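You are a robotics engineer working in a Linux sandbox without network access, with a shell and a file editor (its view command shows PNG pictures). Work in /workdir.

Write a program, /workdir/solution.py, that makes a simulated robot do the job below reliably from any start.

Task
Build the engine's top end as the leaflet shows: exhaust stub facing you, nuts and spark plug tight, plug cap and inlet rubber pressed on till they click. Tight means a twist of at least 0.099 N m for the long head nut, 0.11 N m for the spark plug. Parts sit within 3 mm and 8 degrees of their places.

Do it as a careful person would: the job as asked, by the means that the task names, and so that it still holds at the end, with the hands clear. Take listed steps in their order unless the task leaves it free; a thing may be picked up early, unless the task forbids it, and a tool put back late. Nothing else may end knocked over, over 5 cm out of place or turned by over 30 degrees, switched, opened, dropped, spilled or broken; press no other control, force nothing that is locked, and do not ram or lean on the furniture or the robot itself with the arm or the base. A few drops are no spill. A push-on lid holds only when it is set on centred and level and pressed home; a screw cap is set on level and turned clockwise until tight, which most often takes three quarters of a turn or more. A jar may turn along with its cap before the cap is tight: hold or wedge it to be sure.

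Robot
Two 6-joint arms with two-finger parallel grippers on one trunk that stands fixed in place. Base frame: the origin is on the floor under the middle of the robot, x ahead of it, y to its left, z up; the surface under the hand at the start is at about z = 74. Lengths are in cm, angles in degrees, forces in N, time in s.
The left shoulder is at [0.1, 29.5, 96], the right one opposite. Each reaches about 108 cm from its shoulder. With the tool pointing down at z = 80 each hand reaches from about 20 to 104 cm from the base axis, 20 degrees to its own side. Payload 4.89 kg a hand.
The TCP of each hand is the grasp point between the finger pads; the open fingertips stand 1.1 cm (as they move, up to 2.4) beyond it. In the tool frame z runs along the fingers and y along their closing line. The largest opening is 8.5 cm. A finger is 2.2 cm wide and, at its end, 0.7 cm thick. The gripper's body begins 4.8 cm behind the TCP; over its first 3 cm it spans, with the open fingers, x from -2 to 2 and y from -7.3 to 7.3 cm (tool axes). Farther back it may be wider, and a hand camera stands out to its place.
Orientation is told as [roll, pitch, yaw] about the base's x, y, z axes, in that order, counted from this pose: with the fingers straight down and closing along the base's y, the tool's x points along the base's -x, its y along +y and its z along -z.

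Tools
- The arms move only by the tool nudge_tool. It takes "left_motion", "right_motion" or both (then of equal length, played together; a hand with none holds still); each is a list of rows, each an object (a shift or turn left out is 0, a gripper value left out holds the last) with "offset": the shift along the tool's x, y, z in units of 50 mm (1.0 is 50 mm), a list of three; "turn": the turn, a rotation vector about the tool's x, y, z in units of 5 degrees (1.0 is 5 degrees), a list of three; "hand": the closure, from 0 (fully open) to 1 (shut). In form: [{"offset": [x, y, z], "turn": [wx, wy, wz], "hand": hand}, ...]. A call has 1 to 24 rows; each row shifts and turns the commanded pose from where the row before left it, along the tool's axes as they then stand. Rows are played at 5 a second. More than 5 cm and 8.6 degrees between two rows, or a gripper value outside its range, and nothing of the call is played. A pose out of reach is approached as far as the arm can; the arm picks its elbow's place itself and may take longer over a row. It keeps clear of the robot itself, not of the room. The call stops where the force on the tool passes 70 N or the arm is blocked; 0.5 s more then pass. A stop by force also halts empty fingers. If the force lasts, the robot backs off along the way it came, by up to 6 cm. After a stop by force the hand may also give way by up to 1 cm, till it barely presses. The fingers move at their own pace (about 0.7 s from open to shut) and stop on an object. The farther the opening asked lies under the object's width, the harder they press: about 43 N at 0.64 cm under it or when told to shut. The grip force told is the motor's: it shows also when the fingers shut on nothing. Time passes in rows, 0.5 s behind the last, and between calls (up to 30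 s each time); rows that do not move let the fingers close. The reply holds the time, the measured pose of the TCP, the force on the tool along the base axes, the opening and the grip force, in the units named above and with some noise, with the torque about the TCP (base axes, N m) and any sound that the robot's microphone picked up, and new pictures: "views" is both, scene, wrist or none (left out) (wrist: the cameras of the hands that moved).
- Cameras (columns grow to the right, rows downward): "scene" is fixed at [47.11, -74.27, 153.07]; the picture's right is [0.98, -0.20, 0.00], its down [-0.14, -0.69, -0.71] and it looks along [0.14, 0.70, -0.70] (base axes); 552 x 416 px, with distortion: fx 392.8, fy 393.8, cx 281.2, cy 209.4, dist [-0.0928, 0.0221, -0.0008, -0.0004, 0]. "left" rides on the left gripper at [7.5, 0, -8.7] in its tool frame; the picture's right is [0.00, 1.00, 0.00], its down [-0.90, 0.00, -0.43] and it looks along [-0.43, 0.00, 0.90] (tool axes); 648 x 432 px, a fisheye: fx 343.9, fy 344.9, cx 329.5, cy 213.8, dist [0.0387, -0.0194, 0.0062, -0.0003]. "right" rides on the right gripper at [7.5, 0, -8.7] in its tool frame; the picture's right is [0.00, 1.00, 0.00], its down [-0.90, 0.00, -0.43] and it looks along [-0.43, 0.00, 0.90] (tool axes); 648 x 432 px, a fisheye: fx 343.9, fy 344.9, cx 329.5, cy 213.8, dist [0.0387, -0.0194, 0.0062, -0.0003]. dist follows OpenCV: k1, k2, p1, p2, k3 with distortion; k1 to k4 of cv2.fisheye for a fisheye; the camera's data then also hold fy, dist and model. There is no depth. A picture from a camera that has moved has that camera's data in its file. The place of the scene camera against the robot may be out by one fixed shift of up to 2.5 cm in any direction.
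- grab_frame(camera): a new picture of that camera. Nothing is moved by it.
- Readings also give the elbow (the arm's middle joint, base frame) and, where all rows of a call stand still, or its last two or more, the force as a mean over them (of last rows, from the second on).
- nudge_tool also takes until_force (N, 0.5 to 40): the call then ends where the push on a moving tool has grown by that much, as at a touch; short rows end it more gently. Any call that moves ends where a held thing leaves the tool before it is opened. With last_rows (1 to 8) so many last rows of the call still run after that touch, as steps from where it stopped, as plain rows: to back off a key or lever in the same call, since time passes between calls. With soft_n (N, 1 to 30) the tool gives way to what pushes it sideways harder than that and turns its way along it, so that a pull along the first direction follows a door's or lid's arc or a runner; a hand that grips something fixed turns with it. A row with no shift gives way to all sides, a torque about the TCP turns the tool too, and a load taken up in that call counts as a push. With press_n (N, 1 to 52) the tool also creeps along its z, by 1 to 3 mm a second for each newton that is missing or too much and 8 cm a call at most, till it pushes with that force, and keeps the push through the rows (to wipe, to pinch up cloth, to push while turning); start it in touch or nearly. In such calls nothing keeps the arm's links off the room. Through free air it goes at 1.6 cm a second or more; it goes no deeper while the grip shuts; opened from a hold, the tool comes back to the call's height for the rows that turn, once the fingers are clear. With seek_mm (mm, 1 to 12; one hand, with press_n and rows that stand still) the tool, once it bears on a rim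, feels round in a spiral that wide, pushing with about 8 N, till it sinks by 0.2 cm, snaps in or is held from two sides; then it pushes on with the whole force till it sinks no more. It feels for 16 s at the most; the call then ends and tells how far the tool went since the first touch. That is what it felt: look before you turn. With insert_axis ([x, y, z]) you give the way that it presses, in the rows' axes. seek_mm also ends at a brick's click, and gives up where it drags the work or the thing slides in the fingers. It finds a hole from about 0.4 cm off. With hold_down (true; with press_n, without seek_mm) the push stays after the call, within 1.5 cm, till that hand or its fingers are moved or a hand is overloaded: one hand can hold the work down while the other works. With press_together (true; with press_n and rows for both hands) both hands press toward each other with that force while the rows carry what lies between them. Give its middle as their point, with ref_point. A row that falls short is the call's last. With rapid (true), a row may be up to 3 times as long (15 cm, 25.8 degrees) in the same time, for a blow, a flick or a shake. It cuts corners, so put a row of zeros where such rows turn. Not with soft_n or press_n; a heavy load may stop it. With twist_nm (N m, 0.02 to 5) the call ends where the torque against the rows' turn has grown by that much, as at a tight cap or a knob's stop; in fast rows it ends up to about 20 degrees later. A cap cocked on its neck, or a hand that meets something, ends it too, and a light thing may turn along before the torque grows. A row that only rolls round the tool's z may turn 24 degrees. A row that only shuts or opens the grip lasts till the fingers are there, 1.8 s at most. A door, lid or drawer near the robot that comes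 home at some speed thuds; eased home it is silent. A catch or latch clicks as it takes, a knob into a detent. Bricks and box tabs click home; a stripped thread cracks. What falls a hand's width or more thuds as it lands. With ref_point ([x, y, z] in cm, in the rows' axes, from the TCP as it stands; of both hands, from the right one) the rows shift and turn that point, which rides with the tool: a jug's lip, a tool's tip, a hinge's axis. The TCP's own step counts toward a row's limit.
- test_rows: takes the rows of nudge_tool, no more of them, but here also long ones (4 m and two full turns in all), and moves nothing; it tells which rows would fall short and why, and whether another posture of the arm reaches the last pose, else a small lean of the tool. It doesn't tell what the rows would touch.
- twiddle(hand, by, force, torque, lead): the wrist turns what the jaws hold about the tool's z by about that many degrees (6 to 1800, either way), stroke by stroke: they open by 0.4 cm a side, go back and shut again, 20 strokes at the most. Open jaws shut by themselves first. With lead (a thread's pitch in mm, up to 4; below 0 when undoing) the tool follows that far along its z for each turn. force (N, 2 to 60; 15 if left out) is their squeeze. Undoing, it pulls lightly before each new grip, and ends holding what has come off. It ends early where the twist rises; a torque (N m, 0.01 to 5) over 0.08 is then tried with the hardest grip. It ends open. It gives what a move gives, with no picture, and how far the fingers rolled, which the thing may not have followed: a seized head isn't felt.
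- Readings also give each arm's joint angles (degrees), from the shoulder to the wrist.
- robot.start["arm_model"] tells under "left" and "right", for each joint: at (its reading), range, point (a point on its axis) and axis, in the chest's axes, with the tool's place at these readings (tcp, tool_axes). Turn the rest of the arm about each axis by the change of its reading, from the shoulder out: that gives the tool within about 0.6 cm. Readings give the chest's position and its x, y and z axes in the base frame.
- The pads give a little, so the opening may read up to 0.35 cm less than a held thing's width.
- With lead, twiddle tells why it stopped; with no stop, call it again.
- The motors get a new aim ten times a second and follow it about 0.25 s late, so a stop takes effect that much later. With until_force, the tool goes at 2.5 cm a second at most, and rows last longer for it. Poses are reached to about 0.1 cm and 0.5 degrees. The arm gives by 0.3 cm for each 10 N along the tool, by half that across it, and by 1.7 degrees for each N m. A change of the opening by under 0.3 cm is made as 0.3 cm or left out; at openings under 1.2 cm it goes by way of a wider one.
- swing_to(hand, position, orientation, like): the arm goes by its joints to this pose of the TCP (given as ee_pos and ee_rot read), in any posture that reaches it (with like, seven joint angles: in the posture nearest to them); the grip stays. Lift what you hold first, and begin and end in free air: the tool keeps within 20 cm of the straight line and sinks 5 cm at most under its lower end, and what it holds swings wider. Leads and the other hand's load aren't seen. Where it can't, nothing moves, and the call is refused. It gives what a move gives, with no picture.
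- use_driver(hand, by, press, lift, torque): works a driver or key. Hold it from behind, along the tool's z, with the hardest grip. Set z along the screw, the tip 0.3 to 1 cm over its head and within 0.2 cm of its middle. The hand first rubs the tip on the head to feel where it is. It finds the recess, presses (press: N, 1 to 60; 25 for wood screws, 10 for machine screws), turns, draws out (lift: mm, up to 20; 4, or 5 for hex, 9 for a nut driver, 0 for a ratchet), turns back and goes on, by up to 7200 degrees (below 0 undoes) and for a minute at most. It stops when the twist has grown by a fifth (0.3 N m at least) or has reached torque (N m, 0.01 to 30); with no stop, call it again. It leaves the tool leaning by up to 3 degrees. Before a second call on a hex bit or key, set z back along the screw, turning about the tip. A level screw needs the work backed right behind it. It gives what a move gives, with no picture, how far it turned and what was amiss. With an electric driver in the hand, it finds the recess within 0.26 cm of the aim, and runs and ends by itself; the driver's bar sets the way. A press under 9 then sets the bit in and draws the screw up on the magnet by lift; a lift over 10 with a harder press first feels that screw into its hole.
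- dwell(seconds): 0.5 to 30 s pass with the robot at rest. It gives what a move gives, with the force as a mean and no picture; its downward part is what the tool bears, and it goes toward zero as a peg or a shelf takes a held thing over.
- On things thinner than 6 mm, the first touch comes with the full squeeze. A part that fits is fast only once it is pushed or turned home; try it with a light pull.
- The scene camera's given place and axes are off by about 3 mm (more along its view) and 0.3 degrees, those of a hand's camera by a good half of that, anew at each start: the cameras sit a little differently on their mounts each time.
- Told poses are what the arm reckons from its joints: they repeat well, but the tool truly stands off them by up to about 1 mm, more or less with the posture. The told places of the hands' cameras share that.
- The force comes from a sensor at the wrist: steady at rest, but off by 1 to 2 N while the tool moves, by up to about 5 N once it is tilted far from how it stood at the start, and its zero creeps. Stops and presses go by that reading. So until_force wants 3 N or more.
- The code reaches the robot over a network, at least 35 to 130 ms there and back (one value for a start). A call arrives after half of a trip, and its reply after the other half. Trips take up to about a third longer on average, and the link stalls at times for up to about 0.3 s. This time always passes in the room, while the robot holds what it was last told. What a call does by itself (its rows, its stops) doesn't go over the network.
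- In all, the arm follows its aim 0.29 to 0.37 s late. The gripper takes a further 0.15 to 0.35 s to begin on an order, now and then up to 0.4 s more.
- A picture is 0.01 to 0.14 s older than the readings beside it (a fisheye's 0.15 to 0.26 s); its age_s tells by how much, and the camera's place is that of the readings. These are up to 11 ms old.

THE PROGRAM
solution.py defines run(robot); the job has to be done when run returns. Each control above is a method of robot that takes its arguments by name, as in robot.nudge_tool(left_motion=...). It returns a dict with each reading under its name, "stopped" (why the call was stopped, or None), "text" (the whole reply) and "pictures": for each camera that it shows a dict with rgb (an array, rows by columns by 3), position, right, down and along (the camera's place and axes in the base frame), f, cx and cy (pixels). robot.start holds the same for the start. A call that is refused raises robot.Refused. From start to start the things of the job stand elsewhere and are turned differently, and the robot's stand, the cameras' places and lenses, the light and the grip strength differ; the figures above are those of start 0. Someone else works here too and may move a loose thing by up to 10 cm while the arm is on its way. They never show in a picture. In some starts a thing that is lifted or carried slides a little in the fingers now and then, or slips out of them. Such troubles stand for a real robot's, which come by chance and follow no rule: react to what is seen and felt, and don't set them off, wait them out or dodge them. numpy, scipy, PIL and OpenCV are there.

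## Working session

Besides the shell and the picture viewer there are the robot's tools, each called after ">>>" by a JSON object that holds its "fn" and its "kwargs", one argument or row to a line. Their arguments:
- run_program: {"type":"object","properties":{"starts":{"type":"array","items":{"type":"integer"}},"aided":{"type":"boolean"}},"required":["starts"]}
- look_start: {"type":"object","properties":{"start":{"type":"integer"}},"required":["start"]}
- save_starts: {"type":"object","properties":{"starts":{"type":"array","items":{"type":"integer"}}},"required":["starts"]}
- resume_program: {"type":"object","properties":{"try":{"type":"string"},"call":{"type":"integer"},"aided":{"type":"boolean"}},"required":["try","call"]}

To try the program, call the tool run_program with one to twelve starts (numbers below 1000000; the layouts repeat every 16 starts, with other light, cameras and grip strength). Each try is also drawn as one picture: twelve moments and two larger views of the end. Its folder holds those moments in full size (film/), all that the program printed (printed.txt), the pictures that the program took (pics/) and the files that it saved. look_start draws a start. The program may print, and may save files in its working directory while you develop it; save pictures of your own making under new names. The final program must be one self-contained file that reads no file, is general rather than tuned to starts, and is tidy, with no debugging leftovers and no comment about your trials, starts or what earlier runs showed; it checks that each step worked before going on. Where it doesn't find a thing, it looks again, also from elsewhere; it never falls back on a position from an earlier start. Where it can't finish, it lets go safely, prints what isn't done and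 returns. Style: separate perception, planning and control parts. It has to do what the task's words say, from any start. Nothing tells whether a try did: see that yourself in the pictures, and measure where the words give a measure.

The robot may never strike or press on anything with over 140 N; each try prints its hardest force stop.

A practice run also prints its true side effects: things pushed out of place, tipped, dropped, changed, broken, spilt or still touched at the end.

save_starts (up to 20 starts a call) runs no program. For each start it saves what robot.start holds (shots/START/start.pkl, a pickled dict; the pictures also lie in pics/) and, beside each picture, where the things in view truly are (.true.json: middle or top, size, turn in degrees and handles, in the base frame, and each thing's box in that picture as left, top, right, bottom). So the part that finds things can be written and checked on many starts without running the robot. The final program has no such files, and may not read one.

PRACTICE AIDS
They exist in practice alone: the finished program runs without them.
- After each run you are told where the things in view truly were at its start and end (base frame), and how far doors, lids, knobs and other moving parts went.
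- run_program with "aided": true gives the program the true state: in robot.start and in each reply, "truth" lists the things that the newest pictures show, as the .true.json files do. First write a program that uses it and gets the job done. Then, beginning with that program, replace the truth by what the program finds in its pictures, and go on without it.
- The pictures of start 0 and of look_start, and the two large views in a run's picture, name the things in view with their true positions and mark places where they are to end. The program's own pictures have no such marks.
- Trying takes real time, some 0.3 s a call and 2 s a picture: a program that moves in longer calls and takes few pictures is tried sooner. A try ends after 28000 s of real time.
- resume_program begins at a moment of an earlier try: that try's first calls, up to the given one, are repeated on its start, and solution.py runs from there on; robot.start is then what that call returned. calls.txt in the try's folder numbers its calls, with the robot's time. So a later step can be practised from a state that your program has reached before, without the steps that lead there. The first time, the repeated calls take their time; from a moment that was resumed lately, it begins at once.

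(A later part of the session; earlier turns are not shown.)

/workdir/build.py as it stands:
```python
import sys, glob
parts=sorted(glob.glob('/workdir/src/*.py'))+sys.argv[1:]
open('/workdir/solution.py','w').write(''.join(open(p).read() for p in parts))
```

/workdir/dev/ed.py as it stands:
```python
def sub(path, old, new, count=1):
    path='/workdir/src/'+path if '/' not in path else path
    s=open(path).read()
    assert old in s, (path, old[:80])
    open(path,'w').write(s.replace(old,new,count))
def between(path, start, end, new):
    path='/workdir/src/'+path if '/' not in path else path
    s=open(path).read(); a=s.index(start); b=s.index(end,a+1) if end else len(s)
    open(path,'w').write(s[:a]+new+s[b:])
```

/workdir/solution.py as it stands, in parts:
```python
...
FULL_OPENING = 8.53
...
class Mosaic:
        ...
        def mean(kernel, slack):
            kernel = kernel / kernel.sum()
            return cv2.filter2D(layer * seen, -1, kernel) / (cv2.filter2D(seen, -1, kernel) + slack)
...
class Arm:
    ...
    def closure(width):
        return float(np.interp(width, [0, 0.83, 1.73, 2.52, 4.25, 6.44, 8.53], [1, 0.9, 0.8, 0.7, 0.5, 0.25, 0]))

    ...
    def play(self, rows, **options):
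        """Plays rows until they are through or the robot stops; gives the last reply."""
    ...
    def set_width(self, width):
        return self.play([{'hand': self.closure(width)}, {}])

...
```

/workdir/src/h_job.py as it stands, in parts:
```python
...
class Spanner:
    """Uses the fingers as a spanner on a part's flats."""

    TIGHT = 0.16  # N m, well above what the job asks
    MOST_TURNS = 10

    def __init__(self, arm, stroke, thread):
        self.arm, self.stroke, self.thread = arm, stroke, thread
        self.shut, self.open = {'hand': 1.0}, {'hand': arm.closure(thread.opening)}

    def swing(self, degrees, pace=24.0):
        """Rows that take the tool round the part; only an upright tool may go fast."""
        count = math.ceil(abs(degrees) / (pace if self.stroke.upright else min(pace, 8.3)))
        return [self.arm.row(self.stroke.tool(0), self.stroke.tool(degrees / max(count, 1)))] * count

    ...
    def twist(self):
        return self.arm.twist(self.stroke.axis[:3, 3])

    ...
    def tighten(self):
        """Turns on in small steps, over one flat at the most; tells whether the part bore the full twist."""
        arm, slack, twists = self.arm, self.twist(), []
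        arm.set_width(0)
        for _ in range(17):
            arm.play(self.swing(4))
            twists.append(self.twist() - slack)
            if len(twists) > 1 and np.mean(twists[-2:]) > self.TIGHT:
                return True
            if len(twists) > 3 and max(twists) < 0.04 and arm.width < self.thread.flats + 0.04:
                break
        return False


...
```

```bash
cd /workdir; python3 - <<'E'
exec(open('dev/ed.py').read())
sub('src/h_job.py','''    TIGHT = 0.16  # N m, well above what the job asks
    MOST_TURNS = 10
''','''    TIGHT, FIRM = 0.16, 0.28  # N m, both above what the job asks
    MOST_TURNS = 10
''')
sub('src/h_job.py','''        self.shut, self.open = {'hand': 1.0}, {'hand': arm.closure(thread.opening)}
''','''        self.shut, self.open = {'hand': 1.0}, {'hand': arm.closure(thread.opening)}
        self.tight_steps = 0
''')
sub('src/h_job.py','''        """Turns on in small steps, over one flat at the most; tells whether the part bore the full twist."""
        arm, slack, twists = self.arm, self.twist(), []
        arm.set_width(0)
        for _ in range(17):
            arm.play(self.swing(4))
            twists.append(self.twist() - slack)
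            if len(twists) > 1 and np.mean(twists[-2:]) > self.TIGHT:
                return True
''','''        """Turns on in small steps, over one flat at the most; tells whether the part is tight.

        The wrist's reading wanders, so the twist has to be firm, or to last, or to force the jaws apart.
        """
        arm, slack, twists, narrowest = self.arm, self.twist(), [], FULL_OPENING
        arm.set_width(0)
        for _ in range(17):
            arm.play(self.swing(4))
            twists.append(self.twist() - slack)
            narrowest = min(narrowest, arm.width)
            self.tight_steps += twists[-1] > self.TIGHT
            forced = arm.width > narrowest + 0.07 and max(twists) > self.TIGHT / 2
            if twists[-1] > self.FIRM or self.tight_steps >= 5 or forced:
                return True
''')
E
python3 build.py; python3 dev/lint.py | grep -v "unused local\|lone attr"; awk 'length>140' solution.py | wc -l; python3 -c "
import ast;ast.parse(open('solution.py').read());import solution"; ./bak.sh tight_click; diff bak/solution_final_040.py solution.py
```

```text
lines 2553 longest 139
0
1683c1683
<     """Calls the robot, keeps its newest readings and counts the clicks that it hears."""
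---
>     """Calls the robot, keeps its newest readings and notes when it hears a click."""
1686c1686
<         self.robot, self.readings, self.clicks = robot, dict(robot.start), 0
---
>         self.robot, self.readings, self.clicked = robot, dict(robot.start), False
1695c1695
<         self.clicks += 'snap' in heard or 'click' in heard
---
>         self.clicked |= 'snap' in heard or 'click' in heard
1796a1797,1802
>     def draw_back(self, offset):
>         """Takes empty fingers off a part, also if the robot stops them as they lose touch with it."""
>         target = moved(self.aim, offset)
>         if 'left the tool' in (self.slide(target, step=1.0)['stopped'] or ''):
>             self.slide(target, step=1.0)
> 
2213c2219
<         arm.slide(moved(arm.aim, 5 * back), step=1.0)
---
>         arm.draw_back(5 * back)
2267a2274,2279
>     def come_round(self, thing, grips):
>         """Brings the open fingers of the better arm round a part in its place; gives the arm, the grip and the shift seen."""
>         arm, grips = self.crew.best_arm(lambda arm: clear_grips(self.crew.planners(arm, [thing]), grips, arm.joints))
>         grips = [grip for grip in grips if grip.opening == grips[0].opening]
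>         return (arm, *self.come_to(arm, grips, lambda grip: grip.tool, grips[0].opening))
> 
2273c2285
<         elif thing.kind in SNAPPING:
---
>         elif thing.kind in SNAPPING and not self.crew.link.clicked:
2274a2287,2288
>             if not self.crew.link.clicked and not self.holds_fast(thing):
>                 raise Setback(f'the {thing.kind.name} does not click')
2277,2278c2291
<         """Presses down, harder each time; tells whether something clicked."""
<         clicks = self.crew.link.clicks
---
>         """Presses down, harder each time, until something has clicked."""
2280c2293
<             if self.crew.link.clicks == clicks:
---
>             if not self.crew.link.clicked:
2282d2294
<         return self.crew.link.clicks > clicks
2288d2299
<         clicks = self.crew.link.clicks
2290,2291c2301,2303
<         clicked = self.crew.link.clicks > clicks or touched and self.press_till_click(arm, (15, 30, 52))
<         arm.slide(moved(arm.aim, 5 * Z))
---
>         if touched:
>             self.press_till_click(arm, (15, 30, 52))
>         arm.draw_back(5 * Z)
2294,2295c2306,2323
<         if not clicked:
<             raise Setback(f'the {thing.kind.name} does not click')
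---
> 
>     def holds_fast(self, thing):
>         """Tries a part with a light pull; one that comes along is set back."""
>         arm, grip, _ = self.come_round(thing, grips_of(thing, self.world.table))
>         squeeze, fast = HANDLES[thing.kind].squeeze, False
>         arm.set_width(squeeze)
>         arm.wait()
>         if arm.grips(squeeze or grip.width, grip.width):
>             slack = arm.force[2]
>             for _ in range(12):
>                 arm.slide(moved(arm.aim, 0.05 * Z))
>                 arm.wait()
>                 fast = arm.force[2] < slack - 3
>                 if fast:
>                     break
>             arm.press(8)
>         self.handler.let_go(arm, grip.opening, grip.back)
>         return fast
2304,2307c2332
<         grips = shunning(seated_grips(thing), self.handler.failures)
<         arm, grips = self.crew.best_arm(lambda arm: clear_grips(self.crew.planners(arm, [thing]), grips, arm.joints))
<         grips = [grip for grip in grips if grip.opening == grips[0].opening]
<         grip, seen = self.come_to(arm, grips, lambda grip: grip.tool, grips[0].opening)
---
>         arm, grip, seen = self.come_round(thing, shunning(seated_grips(thing), self.handler.failures))
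2341c2366
<     TIGHT = 0.16  # N m, well above what the job asks
---
>     TIGHT, FIRM = 0.16, 0.28  # N m, both above what the job asks
2346a2372
>         self.tight_steps = 0
2386,2387c2412,2416
<         """Turns on in small steps, over one flat at the most; tells whether the part bore the full twist."""
<         arm, slack, twists = self.arm, self.twist(), []
---
>         """Turns on in small steps, over one flat at the most; tells whether the part is tight.
> 
>         The wrist's reading wanders, so the twist has to be firm, or to last, or to force the jaws apart.
>         """
>         arm, slack, twists, narrowest = self.arm, self.twist(), [], FULL_OPENING
2392c2421,2424
<             if len(twists) > 1 and np.mean(twists[-2:]) > self.TIGHT:
---
>             narrowest = min(narrowest, arm.width)
>             self.tight_steps += twists[-1] > self.TIGHT
>             forced = arm.width > narrowest + 0.07 and max(twists) > self.TIGHT / 2
>             if twists[-1] > self.FIRM or self.tight_steps >= 5 or forced:
2435c2467
<             thing, clicked = self.persist(25, lambda: self.set_on(self.fetch(place), place))
---
>             thing = self.persist(25, lambda: self.set_on(self.fetch(place), place))
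2437c2469
<                 return None if clicked else self.persist(8, lambda: self.fastener.fasten(thing))
---
>                 return self.persist(8, lambda: self.fastener.fasten(thing))
2507c2539
<         """Brings the held part into its place and lets go of it; gives the thing, and whether it has clicked home."""
---
>         """Brings the held part into its place and lets go of it; gives the thing."""
2510c2542
<         clicks = self.crew.link.clicks
---
>         self.crew.link.clicked = False
2512,2513c2544,2545
<         forces = (8, 15) if arm.grips(arm.load.width) else ()
<         clicked = kind in SNAPPING and (self.crew.link.clicks > clicks or self.fastener.press_till_click(arm, forces))
---
>         if kind in SNAPPING and arm.grips(arm.load.width):
>             self.fastener.press_till_click(arm, (8, 15))
2517c2549
<         return thing, clicked
---
>         return thing
```

>>> {"fn": "run_program", "kwargs": {
  "starts": [212,213,214,215,216,217,218,219,220,221,222,223]
}}

```text
start 212: the program ran to its end; ended at 2053 s after 955 calls; force stops 0; side effects: none; picture: runs/054_start212/film.png
truly, at the start (base frame, cm): green base gasket middle [80.5, 23.6, 75.8], turned -86.0 degrees; copper head gasket middle [79.5, 37.6, 75.8], turned -86.0 degrees; cylinder barrel middle [63.0, 20.4, 77.4], turned -127.0 degrees; cylinder head middle [64.0, 36.4, 75.3], turned -131.0 degrees; dowel sleeve middle [62.6, -6.5, 74.8], turned 108.0 degrees; dowel sleeve middle [66.9, 3.9, 74.8], turned 123.0 degrees; head washer middle [66.0, -22.0, 75.8], turned -90.0 degrees; head washer middle [66.0, -27.5, 75.8], turned -90.0 degrees; head washer middle [66.0, -33.0, 75.8], turned -90.0 degrees; head washer middle [66.0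, -38.5, 75.8], turned -90.0 degrees; long head nut middle [68.8, -41.2, 75.5], turned 179.0 degrees; long head nut middle [66.1, -9.2, 74.6], turned 149.0 degrees; long head nut middle [66.3, -15.2, 74.6], turned -147.0 degrees; long head nut middle [58.6, -13.9, 74.6], turned -70.0 degrees; spark plug middle [74.3, -47.5, 75.0], turned 78.0 degrees; red plug cap middle [82.8, -43.9, 75.5], turned -108.0 degrees
truly, at the end (base frame, cm): green base gasket middle [74.5, 2.9, 87.9], turned -90.0 degrees; cylinder barrel middle [73.3, 3.0, 91.4], turned -91.0 degrees; cylinder head middle [74.4, 2.9, 96.3], turned -90.0 degrees; head washer middle [71.6, 5.9, 96.3], turned -92.0 degrees; head washer middle [77.4, 5.8, 96.3], turned -90.0 degrees; head washer middle [71.5, 0.1, 96.3], turned -91.0 degrees; head washer middle [77.3, 0.1, 96.3], turned 90.0 degrees; long head nut middle [71.6, 0.1, 97.8], turned -103.0 degrees; long head nut middle [71.6, 5.9, 97.8], turned 19.0 degrees; long head nut middle [77.4, 0.1, 97.8], turned 79.0 degrees; long head nut middle [77.4, 5.9, 97.8], turned -107.0 degrees; spark plug middle [74.4, 2.9, 99.3], turned -90.0 degrees; red plug cap middle [74.4, 2.9, 101.4], turned -112.0 degrees; inlet rubber middle [74.5, -6.8, 87.5], turned -145.0 degrees
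The top end is built.

start 213: the program ran to its end; ended at 2734 s after 1346 calls; force stops 0; side effects: none; picture: runs/054_start213/film.png
truly, at the start (base frame, cm): green base gasket middle [90.6, 22.8, 75.8], turned -88.0 degrees; copper head gasket middle [90.0, 36.8, 75.8], turned -88.0 degrees; cylinder barrel middle [70.2, 22.2, 77.4], turned -164.0 degrees; cylinder head middle [71.3, 39.0, 75.3], turned -116.0 degrees; dowel sleeve middle [66.4, 0.7, 74.8], turned 141.0 degrees; dowel sleeve middle [62.7, -29.2, 74.8], turned -41.0 degrees; head washer middle [76.0, -22.0, 75.8], turned -90.0 degrees; head washer middle [76.0, -27.5, 75.8], turned -90.0 degrees; head washer middle [76.0, -33.0, 75.8], turned -90.0 degrees; head washer middle [76.0, -38.5, 75.8], turned -90.0 degrees; long head nut middle [78.5, -2.0, 75.4], turned -178.0 degrees; long head nut middle [71.5, -34.3, 75.5], turned 79.0 degrees; long head nut middle [73.0, -4.0, 74.6], turned 120.0 degrees; long head nut middle [95.6, -18.7, 74.6], turned 21.0 degrees; spark plug middle [89.2, -38.0, 75.9], turned -150.0 degrees; red plug cap middle [65.1, -13.9, 75.0], turned -49.0 degrees
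truly, at the end (base frame, cm): green base gasket middle [84.5, 3.0, 87.9], turned -90.0 degrees; cylinder barrel middle [83.2, 2.9, 91.4], turned -90.0 degrees; cylinder head middle [84.5, 2.9, 96.3], turned 90.0 degrees; long head nut middle [81.6, 0.1, 97.8], turned 83.0 degrees; long head nut middle [87.4, 5.9, 97.8], turned -101.0 degrees; long head nut middle [81.6, 5.9, 97.8], turned -156.0 degrees; long head nut middle [87.4, 0.1, 97.8], turned -2.0 degrees; spark plug middle [84.5, 2.9, 99.3], turned -97.0 degrees; red plug cap middle [84.5, 2.9, 101.4], turned -12.0 degrees; inlet rubber middle [84.5, -6.8, 87.5], turned -36.0 degrees
Trying again: the right arm did not get through (stopped in row 13 (right hand): the held thing left the tool; the commanded pose is now the measured one).
Trying again: the barrel slipped out.
Trying again: the barrel slipped out.
Trying again: the right arm did not get through (stopped in row 18 (right hand): the held thing left the tool; the commanded pose is now the measured one).
The top end is built.

start 214: the program ran to its end; ended at 1972 s after 929 calls; force stops 1, the hardest at 70 N; side effects: none; picture: runs/054_start214/film.png
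truly, at the start (base frame, cm): green base gasket middle [74.1, 23.9, 75.8], turned -79.0 degrees; copper head gasket middle [71.4, 37.6, 75.8], turned -79.0 degrees; cylinder barrel middle [83.6, 8.1, 77.4], turned -173.0 degrees; cylinder head middle [54.7, 12.3, 75.3], turned 106.0 degrees; dowel sleeve middle [56.8, -4.2, 74.8], turned -112.0 degrees; dowel sleeve middle [79.4, -19.7, 75.7], turned 146.0 degrees; head washer middle [61.0, -22.0, 75.8], turned -90.0 degrees; head washer middle [61.0, -27.5, 75.8], turned -90.0 degrees; head washer middle [61.0, -33.0, 75.8], turned -90.0 degrees; head washer middle [61.0, -38.5, 75.8], turned -90.0 degrees; long head nut middle [48.3, -5.5, 74.6], turned -7.0 degrees; long head nut middle [74.8, -17.4, 75.2], turned 90.0 degrees; long head nut middle [52.4, -8.4, 74.6], turned -59.0 degrees; long head nut middle [48.5, -22.5, 74.6], turned -116.0 degrees; spark plug middle [66.8, -25.3, 75.9], turned 99.0 degrees; red plug cap middle [83.1, -31.3, 75.0], turned -49.0 degrees
truly, at the end (base frame, cm): green base gasket middle [69.4, 2.9, 87.9], turned -89.0 degrees; cylinder barrel middle [68.2, 2.9, 91.4], turned -89.0 degrees; cylinder head middle [69.5, 2.9, 96.3], turned 90.0 degrees; head washer middle [66.6, 5.8, 96.3], turned -91.0 degrees; head washer middle [72.4, 5.9, 96.3], turned -90.0 degrees; head washer middle [66.6, 0.1, 96.3], turned -91.0 degrees; long head nut middle [72.4, 5.9, 97.8], turned -103.0 degrees; long head nut middle [66.6, 0.1, 97.8], turned -100.0 degrees; long head nut middle [66.6, 5.9, 97.8], turned -95.0 degrees; long head nut middle [72.4, 0.1, 97.8], turned 79.0 degrees; spark plug middle [69.5, 2.9, 99.3], turned -95.0 degrees; red plug cap middle [69.5, 2.9, 101.4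], turned -60.0 degrees; inlet rubber middle [69.5, -6.8, 87.5], turned -180.0 degrees
The top end is built.

start 215: the program ran to its end; ended at 1919 s after 933 calls; force stops 0; side effects: none; picture: runs/054_start215/film.png
truly, at the start (base frame, cm): green base gasket middle [81.1, 21.1, 75.8], turned -94.0 degrees; copper head gasket middle [82.0, 35.1, 75.8], turned -94.0 degrees; cylinder barrel middle [61.7, 24.8, 77.4], turned 132.0 degrees; cylinder head middle [62.9, 41.8, 75.3], turned 44.0 degrees; dowel sleeve middle [68.5, -6.2, 75.6], turned -10.0 degrees; dowel sleeve middle [57.5, -2.9, 74.8], turned 60.0 degrees; head washer middle [72.2, -27.2, 75.8], turned -81.0 degrees; head washer middle [73.0, -32.7, 75.8], turned -81.0 degrees; head washer middle [73.9, -38.1, 75.8], turned -81.0 degrees; head washer middle [74.7, -43.5, 75.8], turned -81.0 degrees; long head nut middle [62.0, -28.4, 75.5], turned -138.0 degrees; long head nut middle [86.2, -6.0, 74.6], turned 120.0 degrees; long head nut middle [72.1, -24.0, 75.5], turned 111.0 degrees; long head nut middle [63.1, -7.7, 74.6], turned 161.0 degrees; spark plug middle [71.7, -19.0, 75.0], turned 138.0 degrees; red plug cap middle [78.9, -20.1, 75.0], turned 138.0 degrees
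truly, at the end (base frame, cm): green base gasket middle [74.5, 2.9, 87.9], turned -90.0 degrees; cylinder barrel middle [73.2, 3.0, 91.4], turned -90.0 degrees; cylinder head middle [74.4, 2.9, 96.3], turned 90.0 degrees; head washer middle [71.5, 5.9, 96.3], turned 86.0 degrees; head washer middle [77.4, 5.8, 96.3], turned 87.0 degrees; head washer middle [71.6, 0.1, 96.3], turned -90.0 degrees; long head nut middle [71.6, 0.1, 97.8], turned -101.0 degrees; long head nut middle [71.6, 5.9, 97.8], turned -112.0 degrees; long head nut middle [77.4, 0.1, 97.8], turned -98.0 degrees; long head nut middle [77.4, 5.9, 97.8], turned -104.0 degrees; spark plug middle [74.4, 2.9, 99.3], turned -134.0 degrees; red plug cap middle [74.4, 2.9, 101.4], turned -105.0 degrees; inlet rubber middle [74.5, -6.8, 87.5], turned -72.0 degrees
The top end is built.

start 216: the program ran to its end; ended at 1879 s after 945 calls; force stops 0; side effects: none; picture: runs/054_start216/film.png
truly, at the start (base frame, cm): green base gasket middle [84.3, 19.5, 75.8], turned -101.0 degrees; copper head gasket middle [86.9, 33.3, 75.8], turned -101.0 degrees; cylinder barrel middle [61.2, 18.8, 77.4], turned -69.0 degrees; cylinder head middle [57.2, 36.8, 75.3], turned 5.0 degrees; dowel sleeve middle [92.9, -13.4, 74.8], turned -99.0 degrees; dowel sleeve middle [74.8, -46.9, 74.8], turned -42.0 degrees; head washer middle [66.0, -22.0, 75.8], turned -90.0 degrees; head washer middle [66.0, -27.5, 75.8], turned -90.0 degrees; head washer middle [66.0, -33.0, 75.8], turned -90.0 degrees; head washer middle [66.0, -38.5, 75.8], turned -90.0 degrees; long head nut middle [76.9, -21.6, 75.5], turned -165.0 degrees; long head nut middle [88.8, -23.0, 74.6], turned -109.0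 degrees; long head nut middle [57.2, -13.9, 74.6], turned 21.0 degrees; long head nut middle [57.6, -36.2, 75.5], turned -85.0 degrees; spark plug middle [63.0, -47.1, 75.0], turned 53.0 degrees; red plug cap middle [60.0, -8.8, 75.0], turned -174.0 degrees
truly, at the end (base frame, cm): green base gasket middle [74.5, 2.9, 87.9], turned -90.0 degrees; cylinder barrel middle [73.3, 3.0, 91.4], turned -90.0 degrees; cylinder head middle [74.5, 3.0, 96.3], turned -90.0 degrees; head washer middle [71.7, 5.8, 96.3], turned -91.0 degrees; head washer middle [71.6, 0.1, 96.3], turned -90.0 degrees; head washer middle [77.4, 5.8, 96.3], turned -90.0 degrees; long head nut middle [77.4, 0.1, 97.8], turned -99.0 degrees; long head nut middle [71.6, 0.1, 97.8], turned -103.0 degrees; long head nut middle [77.4, 5.9, 97.8], turned -104.0 degrees; long head nut middle [71.6, 5.9, 97.8], turned -129.0 degrees; spark plug middle [74.5, 3.0, 99.3], turned -90.0 degrees; red plug cap middle [74.5, 3.0, 101.4], turned -119.0 degrees; inlet rubber middle [74.5, -6.8, 87.5], turned -144.0 degrees
The top end is built.

start 217: the program ran to its end; ended at 1982 s after 999 calls; force stops 1, the hardest at 70 N; side effects: none; picture: runs/054_start217/film.png
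truly, at the start (base frame, cm): green base gasket middle [80.6, 22.2, 75.8], turned -105.0 degrees; copper head gasket middle [84.1, 35.8, 75.8], turned -105.0 degrees; cylinder barrel middle [63.8, 19.7, 77.4], turned 69.0 degrees; cylinder head middle [59.3, -1.1, 75.3], turned -166.0 degrees; dowel sleeve middle [98.3, -36.6, 74.8], turned -133.0 degrees; dowel sleeve middle [51.3, -10.5, 74.8], turned -119.0 degrees; head washer middle [66.0, -22.0, 75.8], turned -90.0 degrees; head washer middle [66.0, -27.5, 75.8], turned -90.0 degrees; head washer middle [66.0, -33.0, 75.8], turned -90.0 degrees; head washer middle [66.0, -38.5, 75.8], turned -90.0 degrees; long head nut middle [55.7, -11.1, 74.6], turned 172.0 degrees; long head nut middle [69.2, -10.5, 75.4], turned -136.0 degrees; long head nut middle [54.0, -19.3, 74.6], turned 155.0 degrees; long head nut middle [92.9, -39.9, 74.6], turned -101.0 degrees; spark plug middle [82.9, -7.5, 75.0], turned 109.0 degrees; red plug cap middle [75.8, -19.8, 75.9], turned -180.0 degrees
truly, at the end (base frame, cm): green base gasket middle [74.5, 3.0, 87.9], turned 179.0 degrees; cylinder barrel middle [73.3, 3.0, 91.4], turned -90.0 degrees; cylinder head middle [74.4, 2.9, 96.3], turned -90.0 degrees; head washer middle [71.6, 5.8, 96.3], turned -91.0 degrees; head washer middle [71.6, 0.1, 96.3], turned -91.0 degrees; head washer middle [77.4, 5.9, 96.3], turned -90.0 degrees; long head nut middle [71.6, 0.1, 97.8], turned 79.0 degrees; long head nut middle [77.4, 5.9, 97.8], turned -103.0 degrees; long head nut middle [77.4, 0.1, 97.8], turned -38.0 degrees; long head nut middle [71.6, 5.9, 97.8], turned -100.0 degrees; spark plug middle [74.4, 2.9, 99.3], turned -104.0 degrees; red plug cap middle [74.4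, 2.9, 101.4], turned -68.0 degrees; inlet rubber middle [74.5, -6.8, 87.5], turned -30.0 degrees
Trying again: the fingers missed the dowel.
The top end is built.

start 218: the program ran to its end; ended at 2139 s after 1000 calls; force stops 0; side effects: none; picture: runs/054_start218/film.png
truly, at the start (base frame, cm): green base gasket middle [86.2, 23.7, 75.8], turned -82.0 degrees; copper head gasket middle [84.1, 37.5, 75.8], turned -82.0 degrees; cylinder barrel middle [56.1, 13.4, 77.4], turned 160.0 degrees; cylinder head middle [64.9, 32.6, 75.3], turned -123.0 degrees; dowel sleeve middle [72.9, 16.0, 74.8], turned -84.0 degrees; dowel sleeve middle [63.0, -2.8, 74.8], turned 145.0 degrees; head washer middle [66.0, -22.0, 75.8], turned -90.0 degrees; head washer middle [66.0, -27.5, 75.8], turned -90.0 degrees; head washer middle [66.0, -33.0, 75.8], turned -90.0 degrees; head washer middle [66.0, -38.5, 75.8], turned -90.0 degrees; long head nut middle [87.4, -44.6, 74.6], turned 112.0 degrees; long head nut middle [85.2, -9.1, 74.6], turned 85.0 degrees; long head nut middle [60.6, -14.9, 74.6], turned -13.0 degrees; long head nut middle [64.9, -12.3, 74.6], turned 96.0 degrees; spark plug middle [76.6, -25.4, 75.9], turned -164.0 degrees; red plug cap middle [69.9, -47.2, 75.0], turned 145.0 degrees
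truly, at the end (base frame, cm): green base gasket middle [74.6, 2.9, 87.9], turned -90.0 degrees; cylinder barrel middle [73.3, 3.0, 91.4], turned -90.0 degrees; cylinder head middle [74.5, 2.9, 96.3], turned -90.0 degrees; head washer middle [71.6, 5.9, 96.3], turned -92.0 degrees; head washer middle [77.4, 0.0, 96.3], turned -91.0 degrees; head washer middle [71.5, 0.1, 96.3], turned -91.0 degrees; long head nut middle [71.6, 5.9, 97.8], turned -105.0 degrees; long head nut middle [71.6, 0.1, 97.8], turned 76.0 degrees; long head nut middle [77.4, 0.1, 97.8], turned -150.0 degrees; spark plug middle [74.5, 2.9, 99.3], turned -105.0 degrees; red plug cap middle [74.5, 2.9, 101.4], turned 153.0 degrees; inlet rubber middle [74.5, -6.8, 87.5], turned -133.0 degrees
Trying again: the dowel has moved.
Trying again: the left arm did not get through (stopped in row 7 (left hand): the held thing left the tool; the commanded pose is now the measured one).
Trying again: the head nut has turned in the fingers.
The top end is built.

start 219: the program ran to its end; ended at 2208 s after 1062 calls; force stops 0; side effects: none; picture: runs/054_start219/film.png
truly, at the start (base frame, cm): green base gasket middle [79.5, 22.7, 75.8], turned -87.0 degrees; copper head gasket middle [78.9, 36.7, 75.8], turned -87.0 degrees; cylinder barrel middle [60.5, 18.2, 77.4], turned 112.0 degrees; cylinder head middle [64.4, 35.4, 75.3], turned -100.0 degrees; dowel sleeve middle [90.5, -6.6, 74.8], turned 90.0 degrees; dowel sleeve middle [84.7, -37.7, 74.8], turned 10.0 degrees; head washer middle [63.4, -21.6, 75.8], turned -92.0 degrees; head washer middle [63.2, -27.1, 75.8], turned -92.0 degrees; head washer middle [63.0, -32.6, 75.8], turned -92.0 degrees; head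 washer middle [62.8, -38.1, 75.8], turned -92.0 degrees; long head nut middle [82.2, -3.5, 74.6], turned -6.0 degrees; long head nut middle [90.0, -23.4, 74.6], turned -44.0 degrees; long head nut middle [83.5, -20.2, 74.6], turned -14.0 degrees; long head nut middle [67.0, -6.4, 74.6], turned 163.0 degrees; spark plug middle [88.1, 5.9, 75.0], turned 161.0 degrees; red plug cap middle [88.6, -13.9, 75.0], turned 122.0 degrees
truly, at the end (base frame, cm): green base gasket middle [74.4, 3.0, 87.9], turned -90.0 degrees; cylinder barrel middle [73.3, 3.0, 91.4], turned -90.0 degrees; cylinder head middle [74.5, 3.0, 96.3], turned -90.0 degrees; head washer middle [71.5, 5.9, 96.3], turned -92.0 degrees; head washer middle [71.5, 0.1, 96.3], turned -91.0 degrees; head washer middle [77.4, 5.8, 96.3], turned -88.0 degrees; long head nut middle [71.6, 0.1, 97.8], turned 140.0 degrees; long head nut middle [71.6, 5.9, 97.8], turned -95.0 degrees; long head nut middle [77.4, 0.1, 97.8], turned 141.0 degrees; long head nut middle [77.4, 5.9, 97.8], turned -44.0 degrees; spark plug middle [74.5, 3.0, 99.3], turned 60.0 degrees; red plug cap middle [74.5, 3.0, 101.4], turned -105.0 degrees; inlet rubber middle [74.5, -6.8, 87.5], turned -8.0 degrees
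Trying again: the left arm did not get through (stopped in row 13 (left hand): the held thing left the tool; the commanded pose is now the measured one).
Trying again: the copper gasket slipped out.
Trying again: the fingers met something on their way down.
Trying again: the fingers met something on their way down.
The top end is built.

start 220: the program ran to its end; ended at 1890 s after 1002 calls; force stops 0; side effects: none; picture: runs/054_start220/film.png
truly, at the start (base frame, cm): green base gasket middle [85.8, 21.5, 75.8], turned -85.0 degrees; copper head gasket middle [84.7, 35.5, 75.8], turned -85.0 degrees; cylinder barrel middle [58.2, 3.5, 77.4], turned -97.0 degrees; cylinder head middle [66.9, 21.5, 75.3], turned 45.0 degrees; dowel sleeve middle [66.7, -32.3, 75.7], turned -155.0 degrees; dowel sleeve middle [88.2, -28.0, 74.8], turned 137.0 degrees; head washer middle [68.4, -16.8, 75.8], turned -108.0 degrees; head washer middle [66.7, -22.0, 75.8], turned -108.0 degrees; head washer middle [65.0, -27.2, 75.8], turned -108.0 degrees; head washer middle [63.3, -32.5, 75.8], turned -108.0 degrees; long head nut middle [60.5, -6.1, 74.6], turned 160.0 degrees; long head nut middle [72.0, -44.3, 74.6], turned 159.0 degrees; long head nut middle [72.7, -22.3, 75.5], turned 73.0 degrees; long head nut middle [76.7, -29.1, 75.5], turned 112.0 degrees; spark plug middle [88.8, -1.6, 75.0], turned -107.0 degrees; red plug cap middle [85.3, -30.6, 75.0], turned 53.0 degrees
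truly, at the end (base frame, cm): green base gasket middle [74.5, 2.9, 87.9], turned -91.0 degrees; cylinder barrel middle [73.2, 3.0, 91.4], turned -90.0 degrees; cylinder head middle [74.5, 2.9, 96.3], turned 90.0 degrees; head washer middle [77.4, 5.8, 96.3], turned 89.0 degrees; head washer middle [71.5, 0.1, 96.3], turned -91.0 degrees; head washer middle [71.6, 5.9, 96.3], turned -92.0 degrees; long head nut middle [71.6, 0.1, 97.8], turned 67.0 degrees; long head nut middle [71.6, 5.9, 97.8], turned -98.0 degrees; long head nut middle [77.4, 5.9, 97.8], turned -115.0 degrees; long head nut middle [77.4, 0.1, 97.8], turned -101.0 degrees; spark plug middle [74.5, 2.9, 99.3], turned -74.0 degrees; red plug cap middle [74.5, 2.9, 101.4], turned -122.0 degrees; inlet rubber middle [74.5, -6.8, 87.5], turned -144.0 degrees
Trying again: the green gasket slipped out.
Trying again: the left arm did not get through (stopped in row 6 (left hand): the held thing left the tool; the commanded pose is now the measured one).
The top end is built.

start 221: the program ran to its end; ended at 2377 s after 1040 calls; force stops 0; side effects: none; picture: runs/054_start221/film.png
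truly, at the start (base frame, cm): green base gasket middle [94.9, 20.2, 75.8], turned -68.0 degrees; copper head gasket middle [89.8, 33.2, 75.8], turned -68.0 degrees; cylinder barrel middle [68.8, 11.2, 77.4], turned 84.0 degrees; cylinder head middle [72.1, 30.3, 75.3], turned 112.0 degrees; dowel sleeve middle [64.6, -42.0, 75.7], turned -167.0 degrees; dowel sleeve middle [81.7, -15.1, 74.8], turned 34.0 degrees; head washer middle [75.1, -24.2, 75.8], turned -92.0 degrees; head washer middle [74.9, -29.6, 75.8], turned -92.0 degrees; head washer middle [74.7, -35.1, 75.8], turned -92.0 degrees; head washer middle [74.5, -40.6, 75.8], turned -92.0 degrees; long head nut middle [74.0, -5.3, 74.6], turned 22.0 degrees; long head nut middle [94.8, -7.6, 74.6], turned -126.0 degrees; long head nut middle [78.3, -44.6, 75.5], turned -89.0 degrees; long head nut middle [90.3, -34.9, 75.5], turned -42.0 degrees; spark plug middle [84.8, -34.3, 75.9], turned -2.0 degrees; red plug cap middle [75.6, -14.7, 75.0], turned 136.0 degrees
truly, at the end (base frame, cm): green base gasket middle [84.5, 3.0, 87.9], turned 0.0 degrees; cylinder barrel middle [83.2, 3.0, 91.4], turned -90.0 degrees; cylinder head middle [84.4, 3.1, 96.3], turned -90.0 degrees; head washer middle [81.6, 5.9, 96.3], turned -91.0 degrees; head washer middle [81.6, 0.1, 96.3], turned -89.0 degrees; head washer middle [87.4, 5.9, 96.3], turned -91.0 degrees; long head nut middle [81.6, 0.1, 97.8], turned 79.0 degrees; long head nut middle [81.6, 5.9, 97.8], turned -94.0 degrees; long head nut middle [87.4, 0.1, 97.8], turned -93.0 degrees; long head nut middle [87.4, 5.9, 97.8], turned -103.0 degrees; spark plug middle [84.4, 3.1, 99.3], turned -94.0 degrees; red plug cap middle [84.4, 3.1, 101.4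], turned -150.0 degrees; inlet rubber middle [84.5, -6.8, 87.5], turned 156.0 degrees
Trying again: the dowel stands proud of its seat.
Trying again: the dowel stands proud of its seat.
Trying again: the dowel stands proud of its seat.
The top end is built.

start 222: the program ran to its end; ended at 3215 s after 1505 calls; force stops 0; side effects: none; picture: runs/054_start222/film.png
truly, at the start (base frame, cm): green base gasket middle [72.9, 11.4, 75.8], turned -95.0 degrees; copper head gasket middle [74.1, 25.3, 75.8], turned -95.0 degrees; cylinder barrel middle [46.8, -2.9, 77.4], turned -128.0 degrees; cylinder head middle [48.4, 26.0, 75.3], turned 37.0 degrees; dowel sleeve middle [56.8, 2.2, 74.8], turned -152.0 degrees; dowel sleeve middle [52.7, -16.4, 74.8], turned -54.0 degrees; head washer middle [54.6, -34.6, 75.8], turned -95.0 degrees; head washer middle [54.1, -40.1, 75.8], turned -95.0 degrees; head washer middle [53.6, -45.6, 75.8], turned -95.0 degrees; head washer middle [53.1, -51.1, 75.8], turned -95.0 degrees; long head nut middle [63.8, -23.1, 74.6], turned -104.0 degrees; long head nut middle [74.8, -16.9, 74.6], turned -108.0 degrees; long head nut middle [75.4, -5.7, 74.6], turned -31.0 degrees; long head nut middle [44.4, -18.5, 74.6], turned -52.0 degrees; spark plug middle [41.7, -33.8, 75.0], turned -63.0 degrees; red plug cap middle [45.1, -44.0, 75.9], turned -148.0 degrees
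truly, at the end (base frame, cm): green base gasket middle [64.5, -7.1, 87.9], turned -91.0 degrees; cylinder barrel middle [63.2, -7.0, 91.4], turned -90.0 degrees; cylinder head middle [64.5, -6.9, 96.3], turned 90.0 degrees; head washer middle [61.6, -4.1, 96.3], turned 88.0 degrees; head washer middle [67.4, -9.9, 96.3], turned -92.0 degrees; head washer middle [61.6, -9.9, 96.3], turned 74.0 degrees; head washer middle [67.4, -4.1, 96.3], turned -91.0 degrees; long head nut middle [61.6, -9.9, 97.8], turned 134.0 degrees; long head nut middle [61.6, -4.1, 97.8], turned -96.0 degrees; long head nut middle [67.4, -9.9, 97.8], turned 82.0 degrees; long head nut middle [67.4, -4.1, 97.8], turned -109.0 degrees; spark plug middle [64.5, -6.9, 99.3], turned -105.0 degrees; red plug cap middle [64.5, -6.9, 101.4], turned -132.0 degrees; inlet rubber middle [64.5, -16.8, 87.5], turned -144.0 degrees; engine parts board middle [57.8, -43.5, 75.2], turned -95.0 degrees
Trying again: the dowel is not where it seemed to be.
Trying again: the dowel is not where it seemed to be.
Trying again: the dowel is not where it seemed to be.
Trying again: the dowel is not where it seemed to be.
Trying again: the dowel is not where it seemed to be.
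Trying again: the fingers missed the green gasket.
Trying again: the fingers missed the green gasket.
Trying again: the fingers missed the green gasket.
Trying again: the fingers missed the green gasket.
Trying again: the fingers missed the green gasket.
Trying again: the fingers missed the green gasket.
Trying again: the fingers missed the green gasket.
Trying again: the fingers missed the green gasket.
Trying again: the green gasket cannot be taken there.
Trying again: the fingers missed the green gasket.
Trying again: the fingers missed the copper gasket.
Trying again: the head slipped out.
Trying again: the right arm did not get through (stopped in row 24 (right hand): the held thing left the tool; the commanded pose is now the measured one).
Trying again: the fingers missed the washer.
Trying again: the right arm did not get through (stopped in row 7 (right hand): the held thing left the tool; the commanded pose is now the measured one).
Trying again: the head nut slipped out.
The top end is built.

start 223: the program ran to its end; ended at 2313 s after 1063 calls; force stops 0; side effects: none; picture: runs/054_start223/film.png
truly, at the start (base frame, cm): green base gasket middle [83.0, 22.5, 75.8], turned -90.0 degrees; copper head gasket middle [83.0, 36.5, 75.8], turned -90.0 degrees; cylinder barrel middle [64.2, 22.9, 77.4], turned 90.0 degrees; cylinder head middle [62.3, 38.1, 75.3], turned 75.0 degrees; dowel sleeve middle [59.3, 10.2, 74.8], turned -26.0 degrees; dowel sleeve middle [85.0, -37.6, 75.7], turned 74.0 degrees; head washer middle [69.2, -23.0, 75.8], turned -90.0 degrees; head washer middle [69.3, -28.5, 75.8], turned -90.0 degrees; head washer middle [69.3, -34.0, 75.8], turned -90.0 degrees; head washer middle [69.4, -39.5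, 75.8], turned -90.0 degrees; long head nut middle [74.0, -41.6, 75.5], turned 19.0 degrees; long head nut middle [59.6, -3.3, 74.6], turned 143.0 degrees; long head nut middle [53.6, -25.0, 74.6], turned 118.0 degrees; long head nut middle [86.0, -13.1, 74.6], turned 179.0 degrees; spark plug middle [88.2, 4.2, 75.0], turned -150.0 degrees; red plug cap middle [87.1, -27.9, 75.9], turned 74.0 degrees
truly, at the end (base frame, cm): green base gasket middle [74.4, 3.0, 87.9], turned -90.0 degrees; cylinder barrel middle [73.2, 3.0, 91.4], turned -89.0 degrees; cylinder head middle [74.4, 2.9, 96.3], turned 90.0 degrees; head washer middle [71.6, 5.9, 96.3], turned -94.0 degrees; head washer middle [77.3, 5.8, 96.3], turned -91.0 degrees; head washer middle [71.6, 0.1, 96.3], turned -91.0 degrees; head washer middle [77.4, 0.0, 96.3], turned -91.0 degrees; long head nut middle [77.4, 5.9, 97.8], turned -96.0 degrees; long head nut middle [71.6, 5.9, 97.8], turned -99.0 degrees; long head nut middle [77.4, 0.1, 97.8], turned 78.0 degrees; long head nut middle [71.6, 0.1, 97.8], turned -105.0 degrees; spark plug middle [74.4, 2.9, 99.3], turned 105.0 degrees; red plug cap middle [74.4, 2.9, 101.4], turned 61.0 degrees; inlet rubber middle [74.5, -6.8, 87.5], turned -168.0 degrees
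Trying again: the copper gasket does not go on.
Trying again: the fingers met something on their way down.
Trying again: the plug cap slipped out.
The top end is built.
```

```bash
cd /workdir; cmp solution.py runs/054_start218/solution.py && echo "solution.py is the build that was run"; python3 - <<'E'
import cv2, glob, numpy as np, re
ims=[]
for d in sorted(glob.glob('runs/054_start*'))+['runs/040_start202']:
    fs=sorted(glob.glob(d+'/pics/*.png'),key=lambda f:int(re.findall(r'(\d+)_\w+\.png',f)[0]))
    best=None
    for f in fs[::-1][:25]:
        im=cv2.imread(f); b,g,r=[im[...,i].astype(int) for i in range(3)]
        brass=((r>110)&(r-b>70)&(g-b>45)&(r-g<55)&(b<0.45*r)).sum()
        if best is None or brass>best[0]*1.3: best=(brass,f,im)
    im=cv2.resize(best[2][:340,120:540],(378,306)); cv2.putText(im,d[-3:]+' '+best[1].split('/')[-1],(4,16),0,0.5,(0,0,255),2); ims.append(im)
while len(ims)%4: ims.append(np.zeros_like(ims[0]))
cv2.imwrite('v/a.png',np.vstack([np.hstack(ims[i:i+4]) for i in range(0,len(ims),4)]))
E
```

```text
solution.py is the build that was run
```

View /workdir/v/a.png

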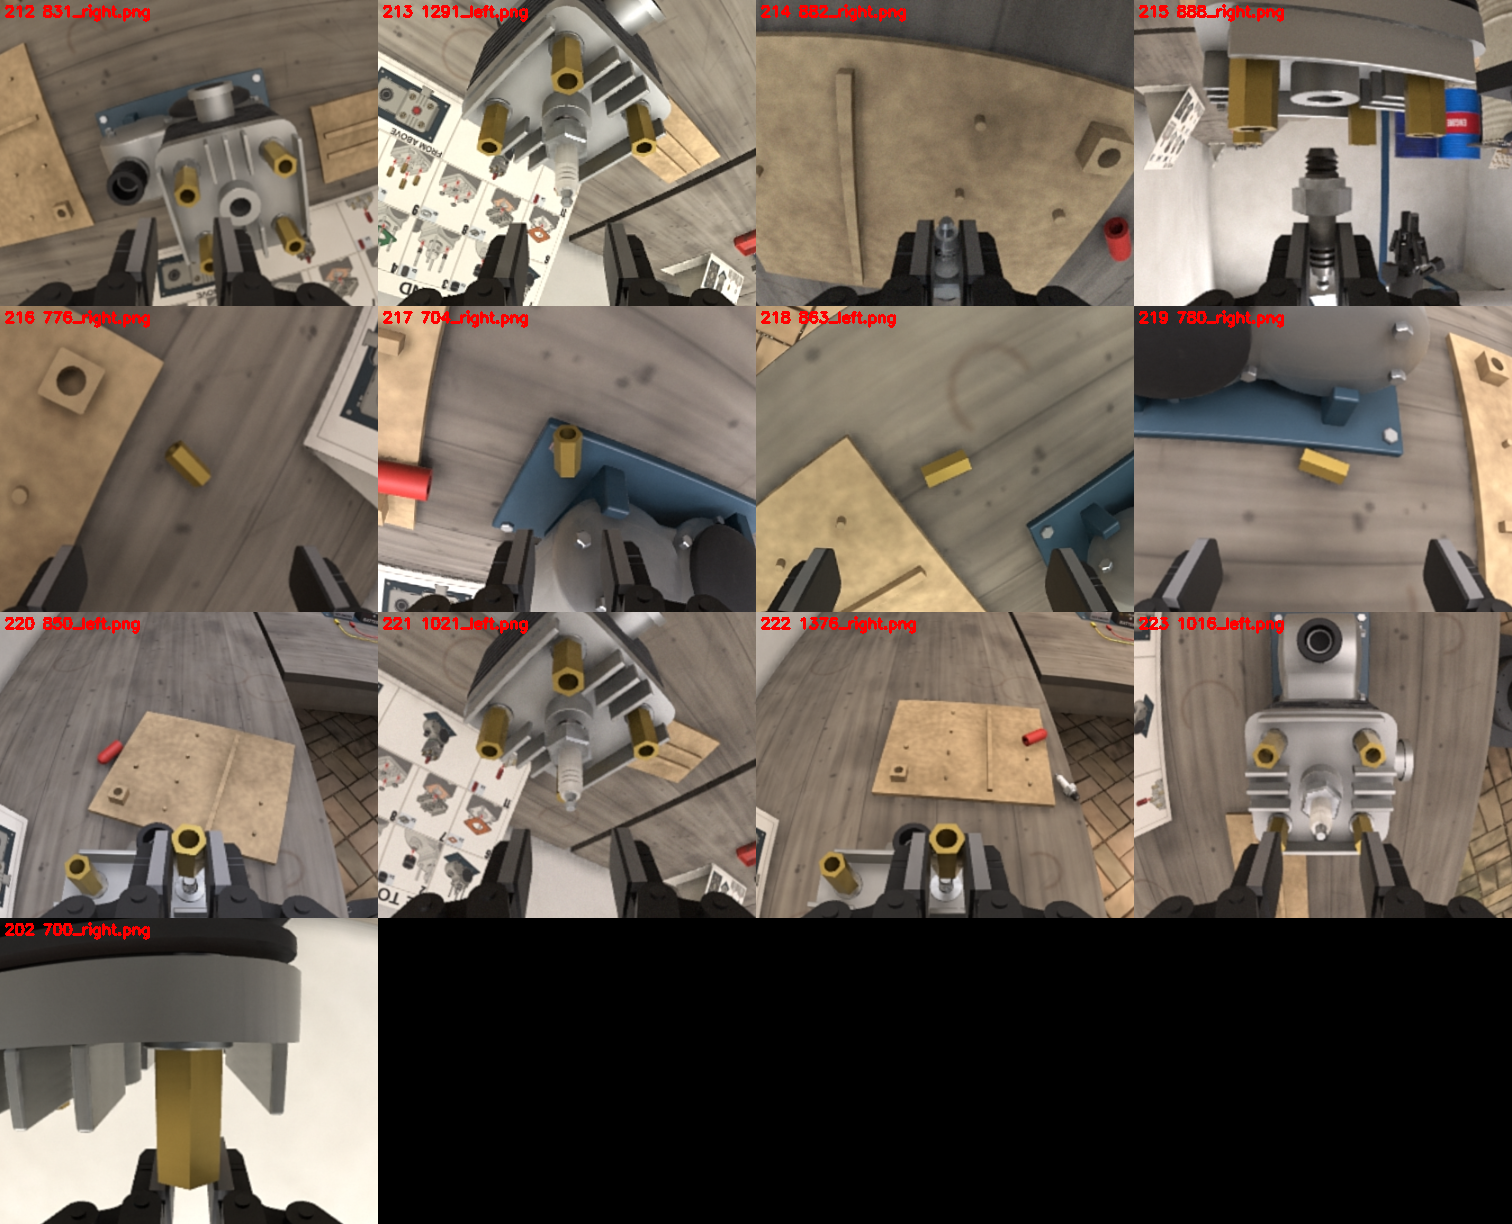

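```bash
cd /workdir; python3 - <<'E'
import cv2, glob, numpy as np, re, json
def pics(d): return sorted(glob.glob(d+'/pics/*.png'),key=lambda f:int(re.findall(r'(\d+)_\w+\.png',f)[0]))
def tile(f,d,size=(486,324)):
    im=cv2.resize(cv2.imread(f),size); cv2.putText(im,d[-3:]+' '+f.split('/')[-1],(4,16),0,0.5,(0,0,255),2); return im
def sheet(ims,n,name):
    while len(ims)%n: ims.append(np.zeros_like(ims[0]))
    cv2.imwrite(name,np.vstack([np.hstack(ims[i:i+n]) for i in range(0,len(ims),n)]))
ims=[]
for d in ('runs/054_start218','runs/040_start202'):
    high=[f for f in pics(d) if 'scene' not in f and json.load(open(f[:-4]+'.json')).get('position',[0,0,0])[2]>104]
    ims+=[tile(f,d) for f in high[-3:]]
sheet(ims,3,'v/a.png')
print(open(pics('runs/054_start218')[-1][:-4]+'.json').read()[:400])
ims=[]
for d in sorted(glob.glob('runs/054_start*')):
    cand=[]
    for f in pics(d):
        if 'scene' in f: continue
        j=json.load(open(f[:-4]+'.json')); im=cv2.imread(f)[120:,170:490].astype(int); b,g,r=im[...,0],im[...,1],im[...,2]
        if j['position'][2]>98 and ((g>r*1.25)&(g>b*1.05)&(g>50)).sum()>5000: cand.append(f)
    ims.append(tile(cand[0],d,(486,324)) if cand else np.zeros((324,486,3),np.uint8))
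sheet(ims,3,'v/b.png')
E
```

```text
{"position": [74.49, -2.93, 118.48], "right": [1.0, 0.0001, 0.0006], "down": [0.0004, -0.817, -0.5766], "along": [0.0006, 0.5766, -0.817], "f": 343.9, "cx": 329.5, "cy": 213.8, "fy": 344.9, "dist": [0.0387, -0.0194, 0.0062, -0.0003], "model": "fisheye", "age_s": 0.164}
```

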